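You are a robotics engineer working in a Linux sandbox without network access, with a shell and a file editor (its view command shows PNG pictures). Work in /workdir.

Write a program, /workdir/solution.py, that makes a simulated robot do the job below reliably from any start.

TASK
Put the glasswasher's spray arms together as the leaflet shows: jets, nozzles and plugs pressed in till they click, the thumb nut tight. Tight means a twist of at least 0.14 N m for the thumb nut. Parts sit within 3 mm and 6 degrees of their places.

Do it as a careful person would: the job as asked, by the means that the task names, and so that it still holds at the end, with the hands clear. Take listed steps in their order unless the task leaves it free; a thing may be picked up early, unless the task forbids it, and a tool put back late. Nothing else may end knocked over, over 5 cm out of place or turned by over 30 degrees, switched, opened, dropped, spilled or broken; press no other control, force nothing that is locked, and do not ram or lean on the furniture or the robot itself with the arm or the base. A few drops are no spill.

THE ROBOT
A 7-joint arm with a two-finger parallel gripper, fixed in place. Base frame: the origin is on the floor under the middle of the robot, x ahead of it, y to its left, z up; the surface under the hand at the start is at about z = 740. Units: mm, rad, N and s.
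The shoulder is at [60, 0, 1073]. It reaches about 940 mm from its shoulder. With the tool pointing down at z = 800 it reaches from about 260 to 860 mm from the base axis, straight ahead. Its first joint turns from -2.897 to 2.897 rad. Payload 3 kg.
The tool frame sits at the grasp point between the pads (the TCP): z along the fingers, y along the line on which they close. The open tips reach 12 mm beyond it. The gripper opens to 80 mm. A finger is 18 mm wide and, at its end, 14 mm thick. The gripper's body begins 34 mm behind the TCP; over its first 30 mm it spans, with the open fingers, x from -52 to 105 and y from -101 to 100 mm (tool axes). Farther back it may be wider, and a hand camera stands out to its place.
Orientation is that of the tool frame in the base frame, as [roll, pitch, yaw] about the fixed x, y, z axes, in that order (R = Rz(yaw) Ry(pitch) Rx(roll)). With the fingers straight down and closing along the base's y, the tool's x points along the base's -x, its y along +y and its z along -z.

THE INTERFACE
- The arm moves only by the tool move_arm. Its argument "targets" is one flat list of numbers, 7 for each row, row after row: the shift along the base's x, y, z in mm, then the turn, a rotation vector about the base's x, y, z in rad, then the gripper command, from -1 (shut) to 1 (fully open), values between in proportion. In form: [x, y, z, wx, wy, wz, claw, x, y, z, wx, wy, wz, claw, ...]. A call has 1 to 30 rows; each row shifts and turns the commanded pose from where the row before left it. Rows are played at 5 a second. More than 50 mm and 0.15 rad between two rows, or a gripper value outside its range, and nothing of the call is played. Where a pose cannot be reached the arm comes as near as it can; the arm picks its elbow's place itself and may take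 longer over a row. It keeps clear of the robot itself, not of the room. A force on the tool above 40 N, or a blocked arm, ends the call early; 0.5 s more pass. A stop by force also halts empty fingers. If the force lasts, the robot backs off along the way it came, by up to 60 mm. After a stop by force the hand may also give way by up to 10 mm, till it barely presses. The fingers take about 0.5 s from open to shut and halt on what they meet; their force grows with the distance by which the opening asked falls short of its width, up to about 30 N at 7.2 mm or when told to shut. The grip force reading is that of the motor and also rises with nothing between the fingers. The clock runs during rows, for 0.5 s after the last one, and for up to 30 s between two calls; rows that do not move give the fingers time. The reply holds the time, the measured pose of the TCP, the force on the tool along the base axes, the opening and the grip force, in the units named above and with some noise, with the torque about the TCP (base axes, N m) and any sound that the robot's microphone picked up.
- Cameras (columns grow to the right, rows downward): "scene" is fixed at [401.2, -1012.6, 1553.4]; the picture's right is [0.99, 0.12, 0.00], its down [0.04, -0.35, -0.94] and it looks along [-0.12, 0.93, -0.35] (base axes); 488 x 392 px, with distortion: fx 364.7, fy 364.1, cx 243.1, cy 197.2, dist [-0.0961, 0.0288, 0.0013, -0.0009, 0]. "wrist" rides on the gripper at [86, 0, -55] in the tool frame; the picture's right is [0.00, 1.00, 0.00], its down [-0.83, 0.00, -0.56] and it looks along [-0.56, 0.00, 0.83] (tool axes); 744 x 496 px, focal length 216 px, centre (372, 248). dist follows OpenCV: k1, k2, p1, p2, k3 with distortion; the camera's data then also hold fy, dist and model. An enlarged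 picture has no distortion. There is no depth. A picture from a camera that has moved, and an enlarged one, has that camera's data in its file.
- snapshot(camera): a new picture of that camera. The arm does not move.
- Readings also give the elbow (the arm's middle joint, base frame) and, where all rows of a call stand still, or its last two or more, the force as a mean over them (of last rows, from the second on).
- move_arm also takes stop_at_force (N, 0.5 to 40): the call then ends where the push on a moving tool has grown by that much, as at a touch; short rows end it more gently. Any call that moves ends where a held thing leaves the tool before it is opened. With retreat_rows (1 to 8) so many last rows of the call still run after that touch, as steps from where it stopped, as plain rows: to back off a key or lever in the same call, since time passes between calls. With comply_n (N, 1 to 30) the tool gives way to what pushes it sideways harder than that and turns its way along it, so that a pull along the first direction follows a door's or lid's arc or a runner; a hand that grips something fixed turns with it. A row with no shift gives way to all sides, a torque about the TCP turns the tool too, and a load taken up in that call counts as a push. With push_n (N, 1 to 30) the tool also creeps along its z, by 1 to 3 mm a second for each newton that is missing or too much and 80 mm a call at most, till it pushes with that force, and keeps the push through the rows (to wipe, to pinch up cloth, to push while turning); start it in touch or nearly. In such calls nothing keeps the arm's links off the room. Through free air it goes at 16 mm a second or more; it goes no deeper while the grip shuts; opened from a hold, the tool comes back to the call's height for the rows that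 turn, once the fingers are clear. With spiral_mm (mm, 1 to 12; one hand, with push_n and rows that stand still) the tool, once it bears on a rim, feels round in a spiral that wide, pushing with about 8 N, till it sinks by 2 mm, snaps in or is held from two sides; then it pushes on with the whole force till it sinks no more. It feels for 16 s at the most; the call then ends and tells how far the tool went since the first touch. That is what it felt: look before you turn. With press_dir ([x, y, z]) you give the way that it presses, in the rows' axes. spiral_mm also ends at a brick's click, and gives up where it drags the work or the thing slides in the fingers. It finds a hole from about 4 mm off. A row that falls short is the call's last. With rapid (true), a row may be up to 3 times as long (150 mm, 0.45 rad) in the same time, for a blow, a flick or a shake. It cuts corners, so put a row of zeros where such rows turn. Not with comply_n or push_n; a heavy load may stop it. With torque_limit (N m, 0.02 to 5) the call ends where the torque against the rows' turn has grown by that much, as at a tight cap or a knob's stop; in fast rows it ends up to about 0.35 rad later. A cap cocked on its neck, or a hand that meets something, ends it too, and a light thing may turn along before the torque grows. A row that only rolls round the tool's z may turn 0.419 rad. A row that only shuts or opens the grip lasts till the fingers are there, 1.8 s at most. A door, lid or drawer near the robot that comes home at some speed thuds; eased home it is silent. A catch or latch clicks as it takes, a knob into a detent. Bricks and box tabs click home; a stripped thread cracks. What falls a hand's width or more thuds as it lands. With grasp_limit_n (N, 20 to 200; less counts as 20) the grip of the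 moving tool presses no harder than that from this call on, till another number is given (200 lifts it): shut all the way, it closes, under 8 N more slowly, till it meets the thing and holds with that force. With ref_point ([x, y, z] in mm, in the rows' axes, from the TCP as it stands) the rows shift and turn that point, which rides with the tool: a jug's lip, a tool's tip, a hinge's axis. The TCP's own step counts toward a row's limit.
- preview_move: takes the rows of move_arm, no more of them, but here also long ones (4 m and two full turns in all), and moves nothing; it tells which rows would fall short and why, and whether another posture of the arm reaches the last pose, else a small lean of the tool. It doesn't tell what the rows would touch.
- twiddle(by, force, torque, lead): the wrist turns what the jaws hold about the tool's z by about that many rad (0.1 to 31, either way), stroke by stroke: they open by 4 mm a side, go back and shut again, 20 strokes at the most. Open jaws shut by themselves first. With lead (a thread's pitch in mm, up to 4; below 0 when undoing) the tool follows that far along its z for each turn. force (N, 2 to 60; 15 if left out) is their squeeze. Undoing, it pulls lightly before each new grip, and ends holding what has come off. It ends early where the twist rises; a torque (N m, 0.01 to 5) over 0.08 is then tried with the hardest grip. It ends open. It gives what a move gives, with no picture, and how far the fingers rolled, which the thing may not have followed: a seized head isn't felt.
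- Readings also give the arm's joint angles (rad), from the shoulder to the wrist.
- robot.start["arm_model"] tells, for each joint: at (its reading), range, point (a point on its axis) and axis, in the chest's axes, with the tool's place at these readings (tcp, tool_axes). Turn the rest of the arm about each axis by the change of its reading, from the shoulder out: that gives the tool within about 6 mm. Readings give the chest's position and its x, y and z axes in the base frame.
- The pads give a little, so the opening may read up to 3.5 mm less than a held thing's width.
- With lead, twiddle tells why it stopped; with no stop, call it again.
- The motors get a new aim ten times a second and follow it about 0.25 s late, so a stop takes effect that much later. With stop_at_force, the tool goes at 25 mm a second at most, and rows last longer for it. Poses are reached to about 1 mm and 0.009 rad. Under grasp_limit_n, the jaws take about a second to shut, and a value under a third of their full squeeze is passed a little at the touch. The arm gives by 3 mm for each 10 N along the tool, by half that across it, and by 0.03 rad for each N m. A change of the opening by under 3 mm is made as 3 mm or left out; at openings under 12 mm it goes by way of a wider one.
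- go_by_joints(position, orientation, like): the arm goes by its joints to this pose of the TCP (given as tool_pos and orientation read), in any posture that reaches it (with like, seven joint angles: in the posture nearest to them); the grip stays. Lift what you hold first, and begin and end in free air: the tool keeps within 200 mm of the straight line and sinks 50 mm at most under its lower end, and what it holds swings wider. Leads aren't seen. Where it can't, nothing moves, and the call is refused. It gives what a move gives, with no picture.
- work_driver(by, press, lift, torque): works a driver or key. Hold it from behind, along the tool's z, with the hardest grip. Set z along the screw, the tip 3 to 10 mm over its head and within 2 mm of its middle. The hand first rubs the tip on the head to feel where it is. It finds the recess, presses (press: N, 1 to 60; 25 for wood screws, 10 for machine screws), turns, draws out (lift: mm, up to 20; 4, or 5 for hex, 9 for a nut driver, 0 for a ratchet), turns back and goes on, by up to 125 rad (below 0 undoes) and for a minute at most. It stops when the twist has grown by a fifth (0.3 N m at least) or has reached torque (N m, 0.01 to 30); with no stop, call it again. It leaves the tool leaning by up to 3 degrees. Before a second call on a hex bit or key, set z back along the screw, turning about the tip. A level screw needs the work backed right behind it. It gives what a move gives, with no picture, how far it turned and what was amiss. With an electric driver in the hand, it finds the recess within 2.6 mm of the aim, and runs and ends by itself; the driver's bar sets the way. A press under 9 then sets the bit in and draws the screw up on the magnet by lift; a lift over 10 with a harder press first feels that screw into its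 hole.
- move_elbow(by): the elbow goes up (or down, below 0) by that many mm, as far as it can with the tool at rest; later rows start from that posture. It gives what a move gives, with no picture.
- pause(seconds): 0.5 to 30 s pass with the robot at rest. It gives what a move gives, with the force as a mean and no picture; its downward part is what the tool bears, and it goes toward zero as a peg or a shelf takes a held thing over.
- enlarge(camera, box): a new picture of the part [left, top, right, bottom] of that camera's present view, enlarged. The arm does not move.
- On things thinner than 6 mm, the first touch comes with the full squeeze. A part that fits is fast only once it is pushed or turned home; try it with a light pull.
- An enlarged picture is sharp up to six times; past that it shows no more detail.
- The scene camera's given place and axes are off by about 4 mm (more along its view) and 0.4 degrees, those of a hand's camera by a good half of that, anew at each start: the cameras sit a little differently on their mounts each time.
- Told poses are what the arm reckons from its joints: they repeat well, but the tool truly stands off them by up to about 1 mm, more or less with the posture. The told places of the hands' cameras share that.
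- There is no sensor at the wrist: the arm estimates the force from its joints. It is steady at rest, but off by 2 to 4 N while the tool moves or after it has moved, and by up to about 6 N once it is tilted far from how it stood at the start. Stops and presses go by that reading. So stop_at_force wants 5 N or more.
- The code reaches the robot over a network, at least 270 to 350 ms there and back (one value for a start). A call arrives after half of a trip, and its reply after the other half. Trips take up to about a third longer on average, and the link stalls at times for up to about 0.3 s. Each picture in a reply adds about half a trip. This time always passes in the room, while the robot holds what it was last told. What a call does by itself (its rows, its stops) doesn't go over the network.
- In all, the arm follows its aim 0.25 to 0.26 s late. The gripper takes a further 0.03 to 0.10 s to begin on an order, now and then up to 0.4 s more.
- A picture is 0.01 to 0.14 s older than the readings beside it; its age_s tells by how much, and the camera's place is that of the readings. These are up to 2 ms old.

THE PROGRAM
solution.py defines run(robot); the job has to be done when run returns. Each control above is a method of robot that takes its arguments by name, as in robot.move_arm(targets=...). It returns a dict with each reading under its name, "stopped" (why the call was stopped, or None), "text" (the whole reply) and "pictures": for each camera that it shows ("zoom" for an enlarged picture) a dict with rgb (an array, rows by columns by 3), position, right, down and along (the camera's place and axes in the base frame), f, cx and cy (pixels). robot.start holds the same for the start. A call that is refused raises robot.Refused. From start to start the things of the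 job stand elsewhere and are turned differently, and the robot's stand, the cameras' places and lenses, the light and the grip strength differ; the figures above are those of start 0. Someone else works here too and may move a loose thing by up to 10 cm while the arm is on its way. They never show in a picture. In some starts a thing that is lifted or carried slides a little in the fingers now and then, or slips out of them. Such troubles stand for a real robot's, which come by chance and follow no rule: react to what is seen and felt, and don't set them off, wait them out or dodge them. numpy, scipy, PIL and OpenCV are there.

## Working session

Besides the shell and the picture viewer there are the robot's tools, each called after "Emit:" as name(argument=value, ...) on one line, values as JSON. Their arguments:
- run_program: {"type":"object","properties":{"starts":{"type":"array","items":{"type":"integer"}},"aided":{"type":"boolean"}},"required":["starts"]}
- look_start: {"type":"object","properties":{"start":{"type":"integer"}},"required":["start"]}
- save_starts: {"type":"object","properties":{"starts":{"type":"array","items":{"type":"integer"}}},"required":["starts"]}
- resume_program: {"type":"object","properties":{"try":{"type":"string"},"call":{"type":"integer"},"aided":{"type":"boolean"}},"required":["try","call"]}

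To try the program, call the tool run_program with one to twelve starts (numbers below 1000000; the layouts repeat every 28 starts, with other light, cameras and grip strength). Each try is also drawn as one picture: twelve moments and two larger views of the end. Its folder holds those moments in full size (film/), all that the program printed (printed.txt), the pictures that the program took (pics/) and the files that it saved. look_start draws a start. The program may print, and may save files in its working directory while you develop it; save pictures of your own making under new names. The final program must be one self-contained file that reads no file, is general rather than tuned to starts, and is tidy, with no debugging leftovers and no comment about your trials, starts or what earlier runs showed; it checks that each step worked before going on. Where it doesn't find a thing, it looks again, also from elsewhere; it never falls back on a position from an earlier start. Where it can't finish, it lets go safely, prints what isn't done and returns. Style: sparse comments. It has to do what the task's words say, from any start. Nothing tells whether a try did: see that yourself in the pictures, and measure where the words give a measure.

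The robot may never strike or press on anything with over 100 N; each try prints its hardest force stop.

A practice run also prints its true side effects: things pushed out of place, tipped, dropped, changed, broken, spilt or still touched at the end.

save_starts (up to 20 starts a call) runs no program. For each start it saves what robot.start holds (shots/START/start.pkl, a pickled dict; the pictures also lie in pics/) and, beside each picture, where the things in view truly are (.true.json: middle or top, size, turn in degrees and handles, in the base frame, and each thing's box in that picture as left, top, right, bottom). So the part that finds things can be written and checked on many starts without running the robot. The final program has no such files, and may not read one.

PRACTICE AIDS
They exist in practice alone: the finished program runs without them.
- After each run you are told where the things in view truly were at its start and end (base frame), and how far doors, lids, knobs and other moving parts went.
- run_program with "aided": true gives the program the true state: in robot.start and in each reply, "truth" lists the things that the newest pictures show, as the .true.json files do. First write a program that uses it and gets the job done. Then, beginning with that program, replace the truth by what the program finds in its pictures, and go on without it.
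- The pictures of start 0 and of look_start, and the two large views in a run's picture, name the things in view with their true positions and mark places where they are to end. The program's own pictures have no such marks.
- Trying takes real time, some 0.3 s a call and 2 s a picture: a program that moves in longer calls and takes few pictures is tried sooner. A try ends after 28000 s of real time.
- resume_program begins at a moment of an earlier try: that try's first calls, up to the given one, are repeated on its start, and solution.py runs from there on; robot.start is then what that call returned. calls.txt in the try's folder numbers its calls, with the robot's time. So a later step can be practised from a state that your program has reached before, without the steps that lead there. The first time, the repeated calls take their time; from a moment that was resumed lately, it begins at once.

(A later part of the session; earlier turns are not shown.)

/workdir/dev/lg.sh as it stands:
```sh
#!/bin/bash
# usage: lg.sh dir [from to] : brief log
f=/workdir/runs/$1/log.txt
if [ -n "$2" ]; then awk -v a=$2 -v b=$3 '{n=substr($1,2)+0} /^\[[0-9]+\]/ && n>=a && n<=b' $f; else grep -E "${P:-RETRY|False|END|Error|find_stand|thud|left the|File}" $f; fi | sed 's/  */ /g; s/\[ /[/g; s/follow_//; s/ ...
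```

Emit:
run_program(starts=[1,5,11,13,16,19,22,24,26])

```text
start 1: the program ran to its end; ended at 1605 s after 680 calls; force stops 0; side effects: none; picture: runs/028_start1/film.png
truly, at the start (base frame, mm): spray arm hub middle [297.0, 482.0, 806.0], turned -65.0 degrees; wash arm middle [241.0, 652.0, 772.0], turned -139.0 degrees; rinse arm middle [160.0, 745.0, 753.0], turned 44.0 degrees; bearing bush middle [600.0, 359.0, 750.0], turned -48.0 degrees; arm spacer middle [668.0, 285.0, 754.0], turned -48.0 degrees; thrust washer middle [744.0, 268.0, 749.0], turned -177.0 degrees; wash jet middle [669.0, 458.0, 756.0], turned -18.0 degrees; wash jet middle [502.0, 221.0, 761.0], turned -48.0 degrees; wash jet middle [654.0, 372.0, 756.0], turned 132.0 degrees; wash jet middle [580.0, 109.0, 754.0], turned -64.0 degrees; wash jet middle [659.0, 347.0, 754.0], turned 146.0 degrees; wash jet middle [581.0, 415.0, 756.0], turned 122.0 degrees; end plug middle [714.0, 174.0, 752.0], turned 106.0 degrees; end plug middle [519.0, 355.0, 756.0], turned -151.0 degrees; rinse nozzle middle [486.0, 190.0, 752.0], turned 54.0 degrees; rinse nozzle middle [550.0, 127.0, 752.0], turned 42.0 degrees
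truly, at the end (base frame, mm): spray arm hub middle [298.0, 482.0, 806.0], turned -65.0 degrees; wash arm middle [298.0, 482.0, 816.0], turned -178.0 degrees; rinse arm middle [298.0, 482.0, 837.0], turned 91.0 degrees; arm spacer middle [298.0, 483.0, 818.0], turned 153.0 degrees; thrust washer middle [298.0, 482.0, 851.0], turned -79.0 degrees; wash jet middle [669.0, 458.0, 756.0], turned -18.0 degrees; wash jet middle [502.0, 221.0, 761.0], turned -48.0 degrees; wash jet middle [654.0, 372.0, 756.0], turned 132.0 degrees; wash jet middle [338.0, 483.0, 812.0], turned -105.0 degrees; wash jet middle [225.0, 480.0, 812.0], turned 89.0 degrees; wash jet middle [581.0, 415.0, 756.0], turned 122.0 degrees; end plug middle [714.0, 174.0, 752.0], turned 106.0 degrees; end plug middle [519.0, 355.0, 756.0], turned -151.0 degrees; rinse nozzle middle [299.0, 357.0, 850.0], turned -136.0 degrees; rinse nozzle middle [297.0, 547.0, 850.0], turned 106.0 degrees; thumb nut middle [298.0, 482.0, 868.0], turned -84.0 degrees
The spray arms are assembled.

start 5: the program ran to its end; ended at 3127 s after 885 calls; force stops 0; side effects: none; picture: runs/028_start5/film.png
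truly, at the start (base frame, mm): spray arm hub middle [499.0, 552.0, 806.0], turned -17.0 degrees; wash arm middle [259.0, 758.0, 772.0], turned 40.0 degrees; rinse arm middle [195.0, 835.0, 753.0], turned 40.0 degrees; bearing bush middle [674.0, 451.0, 750.0], turned 129.0 degrees; arm spacer middle [746.0, 350.0, 754.0], turned -45.0 degrees; thrust washer middle [750.0, 469.0, 749.0], turned -81.0 degrees; wash jet middle [607.0, 417.0, 756.0], turned 177.0 degrees; wash jet middle [578.0, 236.0, 756.0], turned -152.0 degrees; wash jet middle [811.0, 407.0, 756.0], turned -30.0 degrees; wash jet middle [676.0, 178.0, 756.0], turned -121.0 degrees; wash jet middle [674.0, 363.0, 756.0], turned 125.0 degrees; wash jet middle [527.0, 392.0, 752.0], turned -151.0 degrees; end plug middle [725.0, 412.0, 756.0], turned 133.0 degrees; end plug middle [781.0, 311.0, 756.0], turned -169.0 degrees; rinse nozzle middle [556.0, 262.0, 759.0], turned 34.0 degrees; rinse nozzle middle [714.0, 218.0, 752.0], turned 130.0 degrees
truly, at the end (base frame, mm): spray arm hub middle [499.0, 552.0, 806.0], turned -17.0 degrees; wash arm middle [500.0, 552.0, 816.0], turned 55.0 degrees; rinse arm middle [499.0, 552.0, 837.0], turned -35.0 degrees; arm spacer middle [500.0, 552.0, 818.0], turned -3.0 degrees; thrust washer middle [499.0, 552.0, 851.0], turned 153.0 degrees; wash jet middle [607.0, 417.0, 756.0], turned 177.0 degrees; wash jet middle [578.0, 236.0, 756.0], turned -152.0 degrees; wash jet middle [457.0, 493.0, 812.0], turned 105.0 degrees; wash jet middle [676.0, 179.0, 756.0], turned -121.0 degrees; wash jet middle [523.0, 585.0, 812.0], turned 84.0 degrees; wash jet middle [527.0, 392.0, 752.0], turned -151.0 degrees; end plug middle [725.0, 413.0, 756.0], turned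 133.0 degrees; end plug middle [781.0, 311.0, 756.0], turned -169.0 degrees; rinse nozzle middle [557.0, 262.0, 759.0], turned 34.0 degrees; rinse nozzle middle [602.0, 480.0, 850.0], turned 111.0 degrees; rinse nozzle middle [651.0, 276.0, 762.0], turned -45.0 degrees
The spray arms are assembled.

start 11: the program ran to its end; ended at 1369 s after 543 calls; force stops 0; side effects: none; picture: runs/028_start11/film.png
truly, at the start (base frame, mm): spray arm hub middle [150.0, 599.0, 806.0], turned -85.0 degrees; wash arm middle [-130.0, 606.0, 772.0], turned 98.0 degrees; rinse arm middle [-229.0, 593.0, 753.0], turned 98.0 degrees; bearing bush middle [436.0, 607.0, 750.0], turned -94.0 degrees; arm spacer middle [405.0, 720.0, 754.0], turned 71.0 degrees; thrust washer middle [296.0, 617.0, 745.0], turned -51.0 degrees; wash jet middle [296.0, 546.0, 752.0], turned 47.0 degrees; wash jet middle [424.0, 463.0, 761.0], turned -4.0 degrees; wash jet middle [482.0, 676.0, 756.0], turned -42.0 degrees; wash jet middle [427.0, 508.0, 761.0], turned -4.0 degrees; wash jet middle [527.0, 626.0, 756.0], turned 155.0 degrees; wash jet middle [383.0, 422.0, 763.0], turned 73.0 degrees; end plug middle [303.0, 490.0, 752.0], turned 178.0 degrees; end plug middle [298.0, 438.0, 752.0], turned 110.0 degrees; rinse nozzle middle [473.0, 459.0, 762.0], turned -4.0 degrees; rinse nozzle middle [494.0, 424.0, 752.0], turned 87.0 degrees
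truly, at the end (base frame, mm): spray arm hub middle [150.0, 600.0, 806.0], turned -85.0 degrees; wash arm middle [150.0, 600.0, 816.0], turned 51.0 degrees; rinse arm middle [150.0, 600.0, 837.0], turned 141.0 degrees; bearing bush middle [150.0, 600.0, 782.0], turned 40.0 degrees; arm spacer middle [149.0, 600.0, 818.0], turned -154.0 degrees; thrust washer middle [150.0, 600.0, 851.0], turned 36.0 degrees; wash jet middle [296.0, 546.0, 752.0], turned 47.0 degrees; wash jet middle [424.0, 463.0, 761.0], turned -4.0 degrees; wash jet middle [103.0, 544.0, 812.0], turned -144.0 degrees; wash jet middle [427.0, 508.0, 761.0], turned -4.0 degrees; wash jet middle [175.0, 631.0, 812.0], turned -145.0 degrees; wash jet middle [383.0, 422.0, 763.0], turned 73.0 degrees; end plug middle [303.0, 490.0, 752.0], turned 178.0 degrees; end plug middle [298.0, 438.0, 752.0], turned 110.0 degrees; rinse nozzle middle [473.0, 459.0, 762.0], turned -4.0 degrees; rinse nozzle middle [99.0, 641.0, 850.0], turned -80.0 degrees
The spray arms are assembled.

start 13: the program ran to its end; ended at 1362 s after 497 calls; force stops 0; side effects: none; picture: runs/028_start13/film.png
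truly, at the start (base frame, mm): spray arm hub middle [6.0, 684.0, 806.0], turned -6.0 degrees; wash arm middle [-260.0, 603.0, 772.0], turned 90.0 degrees; rinse arm middle [-360.0, 602.0, 753.0], turned 90.0 degrees; bearing bush middle [430.0, 637.0, 750.0], turned -30.0 degrees; arm spacer middle [380.0, 625.0, 754.0], turned 0.0 degrees; thrust washer middle [302.0, 644.0, 749.0], turned -96.0 degrees; wash jet middle [227.0, 540.0, 760.0], turned 21.0 degrees; wash jet middle [330.0, 427.0, 760.0], turned -69.0 degrees; wash jet middle [269.0, 427.0, 760.0], turned -48.0 degrees; wash jet middle [315.0, 505.0, 761.0], turned 0.0 degrees; wash jet middle [454.0, 541.0, 756.0], turned 95.0 degrees; wash jet middle [346.0, 744.0, 756.0], turned 156.0 degrees; end plug middle [267.0, 709.0, 756.0], turned 145.0 degrees; end plug middle [295.0, 734.0, 756.0], turned -155.0 degrees; rinse nozzle middle [365.0, 460.0, 762.0], turned 0.0 degrees; rinse nozzle middle [450.0, 447.0, 752.0], turned 179.0 degrees
truly, at the end (base frame, mm): spray arm hub middle [6.0, 684.0, 806.0], turned -6.0 degrees; wash arm middle [5.0, 684.0, 816.0], turned 28.0 degrees; rinse arm middle [5.0, 684.0, 837.0], turned 118.0 degrees; bearing bush middle [6.0, 683.0, 782.0], turned 28.0 degrees; arm spacer middle [6.0, 685.0, 818.0], turned 165.0 degrees; thrust washer middle [6.0, 683.0, 851.0], turned -67.0 degrees; wash jet middle [-59.0, 649.0, 812.0], turned 104.0 degrees; wash jet middle [40.0, 703.0, 812.0], turned 65.0 degrees; wash jet middle [269.0, 426.0, 760.0], turned -49.0 degrees; wash jet middle [315.0, 505.0, 761.0], turned 0.0 degrees; wash jet middle [454.0, 541.0, 756.0], turned 95.0 degrees; wash jet middle [346.0, 744.0, 756.0], turned 156.0 degrees; end plug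 middle [267.0, 709.0, 756.0], turned 145.0 degrees; end plug middle [295.0, 734.0, 756.0], turned -155.0 degrees; rinse nozzle middle [365.0, 460.0, 762.0], turned 0.0 degrees; rinse nozzle middle [-26.0, 741.0, 850.0], turned -146.0 degrees
The spray arms are assembled.

start 16: the program ran to its end; ended at 1249 s after 527 calls; force stops 1, the hardest at 44 N; side effects: none; picture: runs/028_start16/film.png
truly, at the start (base frame, mm): spray arm hub middle [6.0, 658.0, 806.0], turned 23.0 degrees; wash arm middle [-218.0, 647.0, 772.0], turned 97.0 degrees; rinse arm middle [-317.0, 636.0, 753.0], turned 97.0 degrees; bearing bush middle [207.0, 652.0, 750.0], turned 125.0 degrees; arm spacer middle [314.0, 662.0, 754.0], turned -21.0 degrees; thrust washer middle [204.0, 774.0, 749.0], turned -32.0 degrees; wash jet middle [283.0, 743.0, 756.0], turned 129.0 degrees; wash jet middle [367.0, 477.0, 759.0], turned 57.0 degrees; wash jet middle [178.0, 535.0, 756.0], turned 56.0 degrees; wash jet middle [265.0, 555.0, 761.0], turned 0.0 degrees; wash jet middle [402.0, 576.0, 756.0], turned -57.0 degrees; wash jet middle [406.0, 720.0, 756.0], turned -18.0 degrees; end plug middle [167.0, 714.0, 763.0], turned 56.0 degrees; end plug middle [146.0, 811.0, 752.0], turned -135.0 degrees; rinse nozzle middle [252.0, 477.0, 755.0], turned 92.0 degrees; rinse nozzle middle [365.0, 510.0, 762.0], turned 0.0 degrees
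truly, at the end (base frame, mm): spray arm hub middle [5.0, 665.0, 806.0], turned 17.0 degrees; wash arm middle [4.0, 665.0, 816.0], turned 70.0 degrees; rinse arm middle [4.0, 666.0, 837.0], turned 160.0 degrees; bearing bush middle [5.0, 666.0, 782.0], turned 80.0 degrees; arm spacer middle [4.0, 665.0, 818.0], turned -143.0 degrees; thrust washer middle [5.0, 665.0, 851.0], turned -58.0 degrees; wash jet middle [283.0, 743.0, 756.0], turned 129.0 degrees; wash jet middle [18.0, 703.0, 812.0], turned -138.0 degrees; wash jet middle [178.0, 535.0, 756.0], turned 56.0 degrees; wash jet middle [265.0, 555.0, 761.0], turned 0.0 degrees; wash jet middle [-20.0, 597.0, 812.0], turned 38.0 degrees; wash jet middle [406.0, 720.0, 756.0], turned -18.0 degrees; end plug middle [167.0, 714.0, 763.0], turned 56.0 degrees; end plug middle [146.0, 811.0, 752.0], turned -135.0 degrees; rinse nozzle middle [122.0, 623.0, 850.0], turned -109.0 degrees; rinse nozzle middle [365.0, 510.0, 762.0], turned 0.0 degrees
The spray arms are assembled.

start 19: the program ran to its end; ended at 1657 s after 625 calls; force stops 1, the hardest at 40 N; side effects: none; picture: runs/028_start19/film.png
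truly, at the start (base frame, mm): spray arm hub middle [36.0, 640.0, 806.0], turned -140.0 degrees; wash arm middle [-179.0, 593.0, 772.0], turned 94.0 degrees; rinse arm middle [-298.0, 603.0, 753.0], turned 89.0 degrees; bearing bush middle [342.0, 627.0, 750.0], turned 3.0 degrees; arm spacer middle [442.0, 631.0, 754.0], turned 2.0 degrees; thrust washer middle [245.0, 726.0, 745.0], turned -31.0 degrees; wash jet middle [521.0, 526.0, 756.0], turned 140.0 degrees; wash jet middle [512.0, 608.0, 756.0], turned -72.0 degrees; wash jet middle [382.0, 508.0, 761.0], turned 2.0 degrees; wash jet middle [334.0, 598.0, 757.0], turned 76.0 degrees; end plug middle [480.0, 557.0, 761.0], turned 2.0 degrees; rinse nozzle middle [432.0, 431.0, 755.0], turned 32.0 degrees; rinse nozzle middle [499.0, 439.0, 752.0], turned 92.0 degrees; rinse nozzle middle [432.0, 510.0, 762.0], turned 2.0 degrees; rinse nozzle middle [395.0, 431.0, 752.0], turned 70.0 degrees; thumb nut middle [475.0, 722.0, 754.0], turned -34.0 degrees
truly, at the end (base frame, mm): spray arm hub middle [36.0, 640.0, 806.0], turned -140.0 degrees; wash arm middle [36.0, 639.0, 816.0], turned 149.0 degrees; rinse arm middle [36.0, 640.0, 837.0], turned -121.0 degrees; bearing bush middle [36.0, 640.0, 782.0], turned 39.0 degrees; arm spacer middle [36.0, 639.0, 818.0], turned -148.0 degrees; thrust washer middle [36.0, 640.0, 851.0], turned 35.0 degrees; wash jet middle [99.0, 602.0, 812.0], turned -75.0 degrees; wash jet middle [512.0, 608.0, 756.0], turned -72.0 degrees; wash jet middle [382.0, 508.0, 761.0], turned 2.0 degrees; wash jet middle [1.0, 660.0, 812.0], turned -86.0 degrees; wash jet middle [337.0, 683.0, 756.0], turned 72.0 degrees; end plug middle [284.0, 488.0, 763.0], turned 114.0 degrees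; end plug middle [480.0, 557.0, 761.0], turned 2.0 degrees; rinse nozzle middle [3.0, 584.0, 850.0], turned 106.0 degrees; rinse nozzle middle [432.0, 510.0, 762.0], turned 2.0 degrees; rinse nozzle middle [100.0, 747.0, 850.0], turned 75.0 degrees
The spray arms are assembled.

start 22: the program ran to its end; ended at 2014 s after 821 calls; force stops 0; side effects: none; picture: runs/028_start22/film.png
truly, at the start (base frame, mm): spray arm hub middle [99.0, 603.0, 806.0], turned 138.0 degrees; wash arm middle [-157.0, 658.0, 772.0], turned 91.0 degrees; rinse arm middle [-257.0, 657.0, 753.0], turned 91.0 degrees; bearing bush middle [347.0, 666.0, 750.0], turned -18.0 degrees; arm spacer middle [430.0, 675.0, 754.0], turned 0.0 degrees; thrust washer middle [371.0, 733.0, 749.0], turned -34.0 degrees; wash jet middle [303.0, 477.0, 760.0], turned 154.0 degrees; wash jet middle [365.0, 510.0, 761.0], turned 0.0 degrees; wash jet middle [532.0, 552.0, 752.0], turned 39.0 degrees; wash jet middle [365.0, 555.0, 761.0], turned 0.0 degrees; wash jet middle [250.0, 664.0, 752.0], turned 6.0 degrees; wash jet middle [553.0, 635.0, 752.0], turned -71.0 degrees; end plug middle [496.0, 479.0, 756.0], turned 87.0 degrees; end plug middle [398.0, 747.0, 756.0], turned 169.0 degrees; rinse nozzle middle [390.0, 479.0, 752.0], turned 90.0 degrees; rinse nozzle middle [465.0, 510.0, 762.0], turned 0.0 degrees
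truly, at the end (base frame, mm): spray arm hub middle [99.0, 603.0, 806.0], turned 138.0 degrees; wash arm middle [98.0, 604.0, 816.0], turned -177.0 degrees; rinse arm middle [98.0, 604.0, 837.0], turned -175.0 degrees; bearing bush middle [98.0, 603.0, 782.0], turned -100.0 degrees; arm spacer middle [98.0, 605.0, 818.0], turned 27.0 degrees; thrust washer middle [-75.0, 723.0, 757.0], turned -53.0 degrees; wash jet middle [25.0, 600.0, 812.0], turned 160.0 degrees; wash jet middle [365.0, 510.0, 761.0], turned 0.0 degrees; wash jet middle [532.0, 552.0, 752.0], turned 39.0 degrees; wash jet middle [365.0, 555.0, 761.0], turned 0.0 degrees; wash jet middle [250.0, 664.0, 752.0], turned 6.0 degrees; end plug middle [496.0, 479.0, 756.0], turned 87.0 degrees; end plug middle [398.0, 747.0, 756.0], turned 169.0 degrees; rinse nozzle middle [33.0, 599.0, 850.0], turned 138.0 degrees; rinse nozzle middle [465.0, 510.0, 762.0], turned 0.0 degrees; rinse nozzle middle [459.0, 480.0, 753.0], turned 104.0 degrees
Not done: no thrust washer was found; not fitted: 1 x thrust washer, 1 x thumb nut, 4 x wash jet, 2 x end plug, 2 x rinse nozzle

start 24: the program ran to its end; ended at 1864 s after 739 calls; force stops 0; side effects: none; picture: runs/028_start24/film.png
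truly, at the start (base frame, mm): spray arm hub middle [377.0, 462.0, 806.0], turned -55.0 degrees; wash arm middle [181.0, 653.0, 772.0], turned 47.0 degrees; rinse arm middle [108.0, 721.0, 753.0], turned 47.0 degrees; bearing bush middle [599.0, 315.0, 750.0], turned -140.0 degrees; arm spacer middle [637.0, 220.0, 754.0], turned -95.0 degrees; thrust washer middle [673.0, 355.0, 749.0], turned 10.0 degrees; wash jet middle [550.0, 412.0, 752.0], turned -72.0 degrees; wash jet middle [477.0, 173.0, 761.0], turned -45.0 degrees; wash jet middle [542.0, 356.0, 756.0], turned -158.0 degrees; wash jet middle [509.0, 205.0, 761.0], turned -45.0 degrees; wash jet middle [695.0, 161.0, 752.0], turned -86.0 degrees; wash jet middle [596.0, 496.0, 751.0], turned -8.0 degrees; end plug middle [740.0, 249.0, 756.0], turned 68.0 degrees; end plug middle [646.0, 131.0, 763.0], turned 116.0 degrees; rinse nozzle middle [595.0, 101.0, 752.0], turned -65.0 degrees; rinse nozzle middle [548.0, 103.0, 762.0], turned -45.0 degrees
truly, at the end (base frame, mm): spray arm hub middle [377.0, 462.0, 806.0], turned -55.0 degrees; wash arm middle [376.0, 462.0, 816.0], turned 21.0 degrees; rinse arm middle [376.0, 462.0, 837.0], turned 113.0 degrees; bearing bush middle [377.0, 462.0, 782.0], turned -138.0 degrees; arm spacer middle [375.0, 462.0, 818.0], turned 34.0 degrees; wash jet middle [550.0, 412.0, 752.0], turned -72.0 degrees; wash jet middle [479.0, 173.0, 761.0], turned -45.0 degrees; wash jet middle [543.0, 356.0, 756.0], turned -158.0 degrees; wash jet middle [511.0, 205.0, 761.0], turned -44.0 degrees; wash jet middle [308.0, 436.0, 812.0], turned 115.0 degrees; wash jet middle [413.0, 476.0, 812.0], turned -38.0 degrees; end plug middle [741.0, 250.0, 756.0], turned 69.0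 degrees; end plug middle [648.0, 132.0, 763.0], turned 117.0 degrees; rinse nozzle middle [351.0, 522.0, 850.0], turned 8.0 degrees; rinse nozzle middle [550.0, 103.0, 762.0], turned -45.0 degrees; rinse nozzle middle [546.0, 170.0, 762.0], turned -45.0 degrees
Not done: pose out of reach; not fitted: 1 x thrust washer, 1 x thumb nut, 4 x wash jet, 2 x end plug, 2 x rinse nozzle

start 26: the program ran to its end; ended at 2323 s after 938 calls; force stops 0; side effects: none; picture: runs/028_start26/film.png
truly, at the start (base frame, mm): spray arm hub middle [32.0, 580.0, 806.0], turned -57.0 degrees; wash arm middle [-216.0, 602.0, 772.0], turned 92.0 degrees; rinse arm middle [-319.0, 573.0, 753.0], turned -99.0 degrees; bearing bush middle [322.0, 720.0, 750.0], turned -48.0 degrees; arm spacer middle [469.0, 675.0, 754.0], turned 78.0 degrees; thrust washer middle [534.0, 690.0, 745.0], turned 165.0 degrees; wash jet middle [219.0, 748.0, 752.0], turned -134.0 degrees; wash jet middle [365.0, 460.0, 761.0], turned 0.0 degrees; wash jet middle [447.0, 590.0, 756.0], turned -78.0 degrees; wash jet middle [365.0, 505.0, 761.0], turned 0.0 degrees; wash jet middle [215.0, 567.0, 752.0], turned -14.0 degrees; wash jet middle [246.0, 634.0, 752.0], turned -4.0 degrees; end plug middle [420.0, 801.0, 752.0], turned -62.0 degrees; end plug middle [391.0, 630.0, 756.0], turned -42.0 degrees; rinse nozzle middle [415.0, 460.0, 762.0], turned 0.0 degrees; rinse nozzle middle [500.0, 523.0, 757.0], turned 78.0 degrees
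truly, at the end (base frame, mm): spray arm hub middle [32.0, 580.0, 806.0], turned -57.0 degrees; wash arm middle [32.0, 580.0, 816.0], turned 91.0 degrees; rinse arm middle [33.0, 580.0, 839.0], turned -179.0 degrees; bearing bush middle [32.0, 580.0, 782.0], turned 84.0 degrees; arm spacer middle [33.0, 580.0, 818.0], turned 144.0 degrees; thrust washer middle [143.0, 579.0, 844.0], turned -153.0 degrees; wash jet middle [31.0, 653.0, 812.0], turned 3.0 degrees; wash jet middle [365.0, 460.0, 761.0], turned 0.0 degrees; wash jet middle [447.0, 590.0, 756.0], turned -78.0 degrees; wash jet middle [365.0, 505.0, 761.0], turned 0.0 degrees; wash jet middle [33.0, 540.0, 812.0], turned 31.0 degrees; wash jet middle [246.0, 634.0, 752.0], turned -4.0 degrees; end plug middle [420.0, 801.0, 752.0], turned -62.0 degrees; end plug middle [391.0, 630.0, 756.0], turned -42.0 degrees; rinse nozzle middle [415.0, 460.0, 762.0], turned 0.0 degrees; rinse nozzle middle [98.0, 582.0, 847.0], turned -152.0 degrees
Not done: no thrust washer was found; not fitted: 1 x thrust washer, 1 x thumb nut, 4 x wash jet, 2 x end plug, 2 x rinse nozzle
```

```bash
cd /workdir; for s in 1 5 11 13 16 19; do echo "== $s"; W=150 P="DROPPED|turn_arms|RETRY|Error|drag|False .*height|force on the tool (above|rose)|seat None" dev/lg.sh 028_start$s | sed 's/next_plan: clock [0-9.]*//' | head -24; done
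```

```text
== 1
[62]  jet [658.4 344.1 753.9] t91 s0.97 cost 0.91 w28 tilts 0/0 held [-2. 4. 5.] lift 0.8 seat None at [544. 522. 750.] (4s)
[121]  jet [585.1 111.4 754.1] t91 s0.93 cost 1.61 w26 tilts 0/0 held [3. 4. 11.] lift 0.8 seat None at [424. 362. 750.] (8s)
[196] DROPPED arm spacer [-85.83 -30.85 191.6 ]
[196] RETRY in mount: test drop | [213.4 451.5 930.8] w0.0 None
[214] turn_arms: -1.20 {} yaw -1.17 
[225]  arm spacer [208.9 445.7 739.6] t0 s0.85 cost 0.12 w44 tilts -23/-22 held [4. 0. 17.] lift 0.8 seat None at [503. 522. 739
[264] turn_arms: 1.20 {} yaw 0.04 
[311]  nozzle [548.5 130.6 752.2] t91 s0.94 cost 1.31 w27 tilts 17/17 held [-5. 5. 9.] lift 0.8 seat None at [143. 622. 752.] (1
[379]  nozzle [484.3 193.1 752.7] t90 s0.95 cost 1.36 w28 tilts 17/17 held [-3. 5. 10.] lift 0.8 seat None at [143. 622. 752.] (
[491] DROPPED thumb nut [-74.5 17.05 188.15]
[491] RETRY in mount: test drop | [224.8 500. 927.5] w0.0 None
[551] turn_arms: 1.57 {upper_alone: True} yaw 0.03 
[559] turn_arms: 1.44 {} yaw 1.46 
[570]  thumb nut [210.2 473.8 766.9] t152 s0.82 cost 2.43 w35 tilts 58/-40 held [-1. 0. 3.] lift 3.0 seat None at [144. 622. 76
[608] turn_arms: -1.44 {} yaw 0.02 
[625] turn_arms: -1.57 {upper_alone: True} yaw 0.01 
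[625]  thumb nut [136.3 622.8 761.1] t90 s0.89 cost 1.85 w35 tilts -37/53 held [-11. 0. 19.] lift 0.8 seat None at [144. 622. 7
== 5
[79] RETRY in take: the part is not where it was | [707.4 351.6 915.8] w27.4 None
[181] DROPPED rinse arm [-51.97 -30.88 190.21]
[181] RETRY in mount: test drop | [447. 522.4 930.4] w0.0 None
[398] turn_arms: 0.80 {} yaw 1.73 
[398] RETRY in next_plan: the rinse arm cannot be got at | [498. 554.2 898.4] w35.6 None
[446] turn_arms: -0.80 {} yaw 0.92 
[446]  rinse arm [320.2 702.5 734.7] t0 s0.53 cost 2.27 w40 tilts 0/0 held [22. -0. 19.] lift 0.8 seat None at [278. 558. 739.]
[461] RETRY in take: the part is not where it was | [325.9 711.1 1008.3] w45.7 None
[501]  rinse arm [390.8 588.1 797.8] t163 s0.82 cost 1.97 w40 tilts -29/60 held [-25. -0. 8.] lift 0.8 seat None at [278. 558. 
[528]  rinse arm [278.9 558.5 759.7] t90 s0.83 cost 2.84 w40 tilts -45/45 held [12. -0. 26.] lift 8.0 seat None at [258. 765. 7
[577]  nozzle [717.6 222.2 752.7] t91 s0.93 cost 1.34 w28 tilts 17/17 held [-2. -5. 9.] lift 0.8 seat None at [298. 538. 748.] 
[619] DROPPED nozzle [-49.84 -11.6 167.71]
[619] RETRY in mount: test drop | [449.7 541.5 906.2] w0.0 None
[659]  nozzle [448.5 732.5 749.4] t90 s0.86 cost 1.96 w28 tilts 17/17 held [-2. -5. 8.] lift 0.8 seat None at [278. 558. 748.] 
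[733]  nozzle [659. 157.4 762.5] t155 s0.95 cost 1.86 w17 tilts 35/-23 held [0. 0. 7.] lift 0.8 seat None at [298. 538. 750.] (
[823]  thumb nut [857.9 317.4 739.7] t0 s0.89 cost 1.23 w35 tilts -30/-30 held [14. 0. 23.] lift 0.8 seat None at [298. 538. 73
== 11
[30] RETRY in take: the part is not where it was | [452.5 625.2 952. ] w46.0 None
[91] DROPPED jet [-83.32 -37. 155.37]
[91] RETRY in mount: test drop | [67. 563.6 895.6] w0.0 None
[212]  nozzle [563.4 488.5 752.2] t90 s0.95 cost 1.34 w28 tilts -17/-17 held [4. -5. 10.] lift 0.8 seat None at [417. 695. 752.]
[250] DROPPED nozzle [-45.54 -16.75 167.78]
[250] RETRY in mount: test drop | [104.4 584.1 907.3] w0.0 None
[363]  nozzle [498.7 425.7 752.3] t89 s0.92 cost 1.33 w27 tilts 0/0 held [2. -5. 8.] lift 0.8 seat None at [-123. 535. 752.] (11
[489]  thumb nut [566.3 677.9 743.6] t0 s0.86 cost 0.20 w35 tilts -30/-30 held [5. 0. 19.] lift 0.8 seat None at [417. 695. 743
== 13
[160] DROPPED rinse arm [20.81 -41.44 187.17]
[160] RETRY in mount: test drop | [26.2 641.8 926.1] w0.0 None
[193] drag: done (10s)
[201] RETRY in next_plan: the rinse arm cannot be got at | [-98.7 760.8 950.3] w0.0 None
[230]  nozzle [450.6 453.1 752.9] t91 s0.94 cost 1.87 w28 tilts 0/0 held [4. 5. 11.] lift 0.8 seat None at [132. 455. 748.] (10s
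[270] DROPPED nozzle [66.79 -41.8 168.43]
[270] RETRY in mount: test drop | [72.6 641.4 908.1] w0.0 None
[278]  nozzle [133.9 575.4 748. ] t88 s0.96 cost 0.76 w17 tilts 24/23 held [-7. 0. 7.] lift 0.8 seat None at [113. 455. 748.] (9
[348]  nozzle [368.8 428.6 753. ] t89 s0.94 cost 1.30 w28 tilts 17/17 held [-4. 5. 10.] lift 0.8 seat None at [133. 455. 748.] (
[439]  thumb nut [441.2 729.8 743.1] t0 s0.83 cost 0.37 w35 tilts -15/-15 held [9. 0. 23.] lift 0.8 seat None at [132. 455. 739
== 16
[76] DROPPED jet [17.87 -58.2 154.82]
[76] RETRY in mount: test drop | [24.7 599.6 894.7] w0.0 None
[95] RETRY in bring: stopped on the way | [-5.2 587.6 882.1] w19.4 None
[96] RETRY in bring: stopped on the way | [-5.2 587.7 882.1] w19.4 None
[97] RETRY in set_down: stopped on the way | [-0.2 582.2 872.9] w19.4 the force on the tool passed its limit at 44 N (the readings are from after the 
[105] lower_in: False (0, 0) height 5.8 F[1.3 0.4 1.8] 
[113] lower_in: False (2.5, 0) height 6.1 F[2.5 1.2 0.6] 
[119] lower_in: False (-2.5, 0) height 6.5 F[2.8 1.2 2.3] 
[154] RETRY in take: the part is not where it was | [411.1 559. 886.2] w27.0 None
[230]  nozzle [405.1 502.8 752.8] t89 s0.92 cost 1.99 w28 tilts 0/0 held [-2. -5. 11.] lift 0.8 seat None at [-210. 559. 752.] (
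[271] DROPPED nozzle [21.95 -52.82 169.7 ]
[271] RETRY in mount: test drop | [27.3 611.7 909.1] w0.0 None
[290] turn_arms: 1.57 {upper_alone: True} yaw 1.24 
[298] turn_arms: -0.77 {} yaw 0.47 
[318] drag: done 
[326] RETRY in next_plan: the nozzle cannot be got at | [288.7 579.5 865.1] w0.0 None
[337] turn_arms: 0.77 {} yaw 1.24 
[347] turn_arms: -1.57 {upper_alone: True} yaw 1.23 
[347]  nozzle [319. 479.5 752.9] t89 s0.93 cost 1.29 w27 tilts 17/17 held [-4. -5. 9.] lift 0.8 seat None at [-210. 559. 752.] (
[409]  nozzle [243.9 471.1 757.8] t115 s0.96 cost 1.55 w22 tilts 17/17 held [6. -3. 6.] lift 0.8 seat None at [-210. 559. 757.] 
== 19
[93]  jet [337.3 600.5 757.1] t110 s0.96 cost 1.12 w28 tilts 0/0 held [-3. -4. 4.] lift 0.8 seat None at [175. 458. 754.] (7s)
[105] RETRY in take: the part is not where it was | [352.7 619.1 952.4] w34.0 None
[105]  jet [350. 588.3 754.3] t88 s0.93 cost 1.17 w28 tilts 0/0 held [5. -4. 8.] lift 0.8 seat None at [175. 458. 750.] (5s)
[208] DROPPED rinse arm [-4.11 -67.04 189.52]
[208] RETRY in mount: test drop | [32. 574.1 929.1] w0.0 None
[228] drag: done 
[236] RETRY in next_plan: the rinse arm cannot be got at | [21.6 644.4 934.6] w0.0 None
[248] drag: done 
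[256] RETRY in next_plan: the rinse arm cannot be got at | [13.1 632.3 933.5] w0.0 None
[256]  rinse arm [24.7 513.6 795.7] t163 s0.79 cost 1.47 w40 tilts -43/45 held [-25. -0. 14.] lift 0.8 seat None at [-205. 498. 
[284]  rinse arm [-205.2 499.5 763.3] t90 s0.88 cost 6.73 w40 tilts -30/60 held [6. -0. 28.] lift 8.0 seat None at [-205. 498. 7
[300] RETRY in set_down: the part slipped out | [-176.9 497.6 788.1] w0.0 TOUCH
[310]  rinse arm [-169.8 445.9 768. ] t178 s0.82 cost 1.16 w40 tilts -32/60 held [-25. -0. 10.] lift 0.8 seat None at [-205. 498
[337]  rinse arm [-203.8 495.5 763.1] t90 s0.86 cost 7.55 w40 tilts -30/60 held [6. -0. 28.] lift 8.0 seat None at [-205. 498. 7
[388]  nozzle [503.3 440.4 752.8] t90 s0.89 cost 1.81 w28 tilts 0/0 held [-3. -5. 11.] lift 0.8 seat None at [175. 458. 748.] (8
[427] DROPPED nozzle [-21.69 -59.2 168.22]
[427] RETRY in mount: test drop | [14.3 581.8 907. ] w0.0 None
[438] RETRY in take: the part lies otherwise | [7.8 581.8 932.3] w23.1 None
[438]  nozzle [8.4 581.9 868. ] t176 s0.97 cost 0.63 w17 tilts -72/23 held [-7. 0. 7.] lift 0.8 seat None at [-205. 498. 752.] 
[441] RETRY in take: the part lies otherwise | [14.3 575.6 928.6] w23.1 None
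[478]  nozzle [399.9 430.6 752.3] t88 s0.92 cost 3.09 w28 tilts 0/0 held [-8. -5. 11.] lift 0.8 seat None at [175. 458. 748.] (
[573]  thumb nut [474.9 723. 743.6] t0 s0.91 cost 0.14 w35 tilts -23/-22 held [4. 0. 18.] lift 0.8 seat None at [215. 678. 739.
```

```bash
cd /workdir; W=200 dev/lg.sh 028_start16 76 104; for s in 22 24 26; do echo "== $s"; W=150 P="DROPPED|turn_arms|RETRY|Error|drag|False .*height|force on the tool (above|rose)|seat None" dev/lg.sh 028_start$s | sed 's/next_plan: clock [0-9.]*//' | uniq -f1 | head -22; done
```

```text
[76] DROPPED jet [17.87 -58.2 154.82]
[76] RETRY in mount: test drop | [24.7 599.6 894.7] w0.0 None
[84] scan: [24.7 599.6 894.7] 170 new: [jet [115.8 602.7 750.8] t90 s0.96] gone: [] 
[84] next_plan: clock 178.8 jet [115.8 602.7 750.8] t90 s0.96 cost 1.65 w21 tilts -14/76 held [-9. 0. 11.] lift 3.0 seat [-73. 0.] at [-6. 586. 808.] 
[87] loose: True d[0.87 0.31 -0.08] a0.8 s0.97 
[89] loose: True d[-0.24 0.07 -0.42] a0.7 s0.95 
[93] take: w19.4 
[95] RETRY in bring: stopped on the way | [-5.2 587.6 882.1] w19.4 None
[96] RETRY in bring: stopped on the way | [-5.2 587.7 882.1] w19.4 None
[97] read: [-0.2 582.2 872.9] F[1.7 -0.2 -0.3] w19.4 the force on the tool passed its limit at 44 N (the readings are from 
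[97] RETRY in set_down: stopped on the way | [-0.2 582.2 872.9] w19.4 the force on the tool passed its limit at 44 N (the readings are from after the stop); the commanded pose is now the measured one
[99] load: d[-3.68 -0.67 -1.21] r0.1 s1.00 
[99] stand: True d[-3.25 0.36 -0.16] r[0.02 -0.05 -8.89] s0.45 
[102] load: d[-3.51 -0.23 -0.98] r0.1 s1.00 
[102] stand: True d[0.03 1.58 -0.46] r[0.02 0.01 0.01] s0.50 
[104] read: [-14.3 589.8 827.9] F[2. 1.8 1.7] w19.4 TOUCH
== 22
[30] RETRY in take: the part is not where it was | [361.8 684.8 951.6] w45.9 None
[67] DROPPED arm [87.84 -3.79 230.71]
[67] RETRY in mount: test drop | [186. 600. 970.2] w0.0 None
[136]  jet [552.9 635.9 755.4] t180 s0.96 cost 1.61 w21 tilts -30/46 held [-3. 0. 4.] lift 0.8 seat None at [-151. 548. 757.] (1
[243]  nozzle [393.8 480. 752.8] t89 s0.93 cost 1.22 w27 tilts 17/17 held [-3. -5. 9.] lift 0.8 seat None at [-151. 568. 752.] (
[363] DROPPED thrust washer [-49.73 8.24 187.41]
[363] RETRY in mount: test drop | [48.2 612.9 926.1] w0.0 None
[446] turn_arms: 1.57 {upper_alone: True} yaw -0.82 
[454] turn_arms: -1.50 {} yaw -2.32 
[476] turn_arms: 0.80 {} yaw -1.51 
[476] RETRY in next_plan: the thrust washer cannot be got at | [98.5 604.9 898.1] w53.7 None
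[593] turn_arms: 0.80 {} yaw -0.71 
[593] RETRY in next_plan: the thrust washer cannot be got at | [96.9 604.9 899.4] w53.7 None
[710] turn_arms: 0.80 {} yaw 0.08 
[710] RETRY in next_plan: the thrust washer cannot be got at | [97. 604.9 897.9] w53.7 None
== 24
[53] DROPPED arm [-47.15 -43.22 228.6 ]
[53] RETRY in mount: test drop | [328.8 418.7 968.6] w0.0 None
[191]  nozzle [590.5 97.6 752.8] t92 s0.94 cost 1.21 w28 tilts 0/0 held [1. -5. 8.] lift 0.8 seat None at [122. 588. 752.] (13s)
[198] RETRY in take: the fingers met something | [593.9 101.2 770.5] w33.4 TOUCH
[200]  nozzle [589.3 99.3 752.5] t92 s0.84 cost 1.36 w27 tilts 17/17 held [-6. 5. 9.] lift 0.8 seat None at [122. 589. 752.] (10
[263]  nozzle [553.4 68.2 752.8] t84 s0.92 cost 2.29 w28 tilts 0/0 held [-2. 5. 11.] lift 0.8 seat None at [123. 589. 752.] (13s
[349] DROPPED thrust washer [-27.98 -59.07 186.95]
[349] RETRY in mount: test drop | [349.7 402.9 925.5] w0.0 None
[552] turn_arms: 0.80 {} yaw -0.41 
[552] RETRY in next_plan: the thrust washer cannot be got at | [376.9 461. 897.9] w54.6 None
[658] turn_arms: 0.80 {} yaw 0.40 
[658] RETRY in next_plan: the thrust washer cannot be got at | [375.2 461.3 897.7] w54.6 None
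[738] RETRY in turn_arms: pose out of reach | [239.7 685.4 1014.8] w54.6 None
== 26
[58] DROPPED arm [10.07 -51.68 229.26]
[58] RETRY in mount: test drop | [42.9 528.4 968.8] w0.0 None
[88]  jet [220.1 748.2 755.4] t180 s0.97 cost 1.31 w21 tilts -30/46 held [-3. 0. 4.] lift 0.8 seat None at [-199. 495. 757.] (17
[149]  jet [215.7 568.1 755.3] t180 s0.97 cost 1.66 w21 tilts -30/46 held [-3. 0. 4.] lift 0.8 seat None at [-199. 495. 757.] (1
[260]  nozzle [501. 523.3 761.4] t180 s0.96 cost 1.67 w17 tilts -30/46 held [-4. 0. 6.] lift 0.8 seat None at [-219. 515. 755.] 
[329]  nozzle [490.9 429.4 751.8] t91 s0.96 cost 2.26 w27 tilts 0/0 held [-3. 5. 12.] lift 0.8 seat None at [-219. 515. 752.] (1
[415] DROPPED thrust washer [-62.22 -57.7 189.37]
[415] RETRY in mount: test drop | [-30.8 522.9 927. ] w0.0 None
[619] turn_arms: 0.80 {} yaw 3.10 
[619] RETRY in next_plan: the thrust washer cannot be got at | [32.4 579.9 898. ] w53.5 None
[727] turn_arms: 0.80 {} yaw -2.36 
[727] RETRY in next_plan: the thrust washer cannot be got at | [33.3 579.2 899. ] w54.5 None
[835] turn_arms: 0.80 {} yaw -1.56 
[835] RETRY in next_plan: the thrust washer cannot be got at | [33.2 580. 899.3] w53.5 None
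```

```bash
cd /workdir; ls; wc -l src/*.py; ls runs | tail -30
```

```text
dev
g.py
mont.py
pics
runs
shots
solution.py
src
st.py
start0
tl.py
    74 src/10_head.py
    79 src/20_kin.py
   113 src/30_view.py
   151 src/40_shape.py
    96 src/45_parts.py
    96 src/50_fit.py
   108 src/55_shade.py
   162 src/60_hand.py
   292 src/70_find.py
   187 src/75_plan.py
   229 src/80_bench.py
   193 src/85_choose.py
   438 src/90_job.py
  2218 total
026_start57
026_start58
026_start59
026_start60
026_start61
026_start62
026_start63
026_start64
026_start65
027_start58
027_start66
027_start67
027_start68
027_start69
027_start70
027_start71
027_start72
027_start73
027_start74
027_start75
027_start91
028_start1
028_start11
028_start13
028_start16
028_start19
028_start22
028_start24
028_start26
028_start5
```

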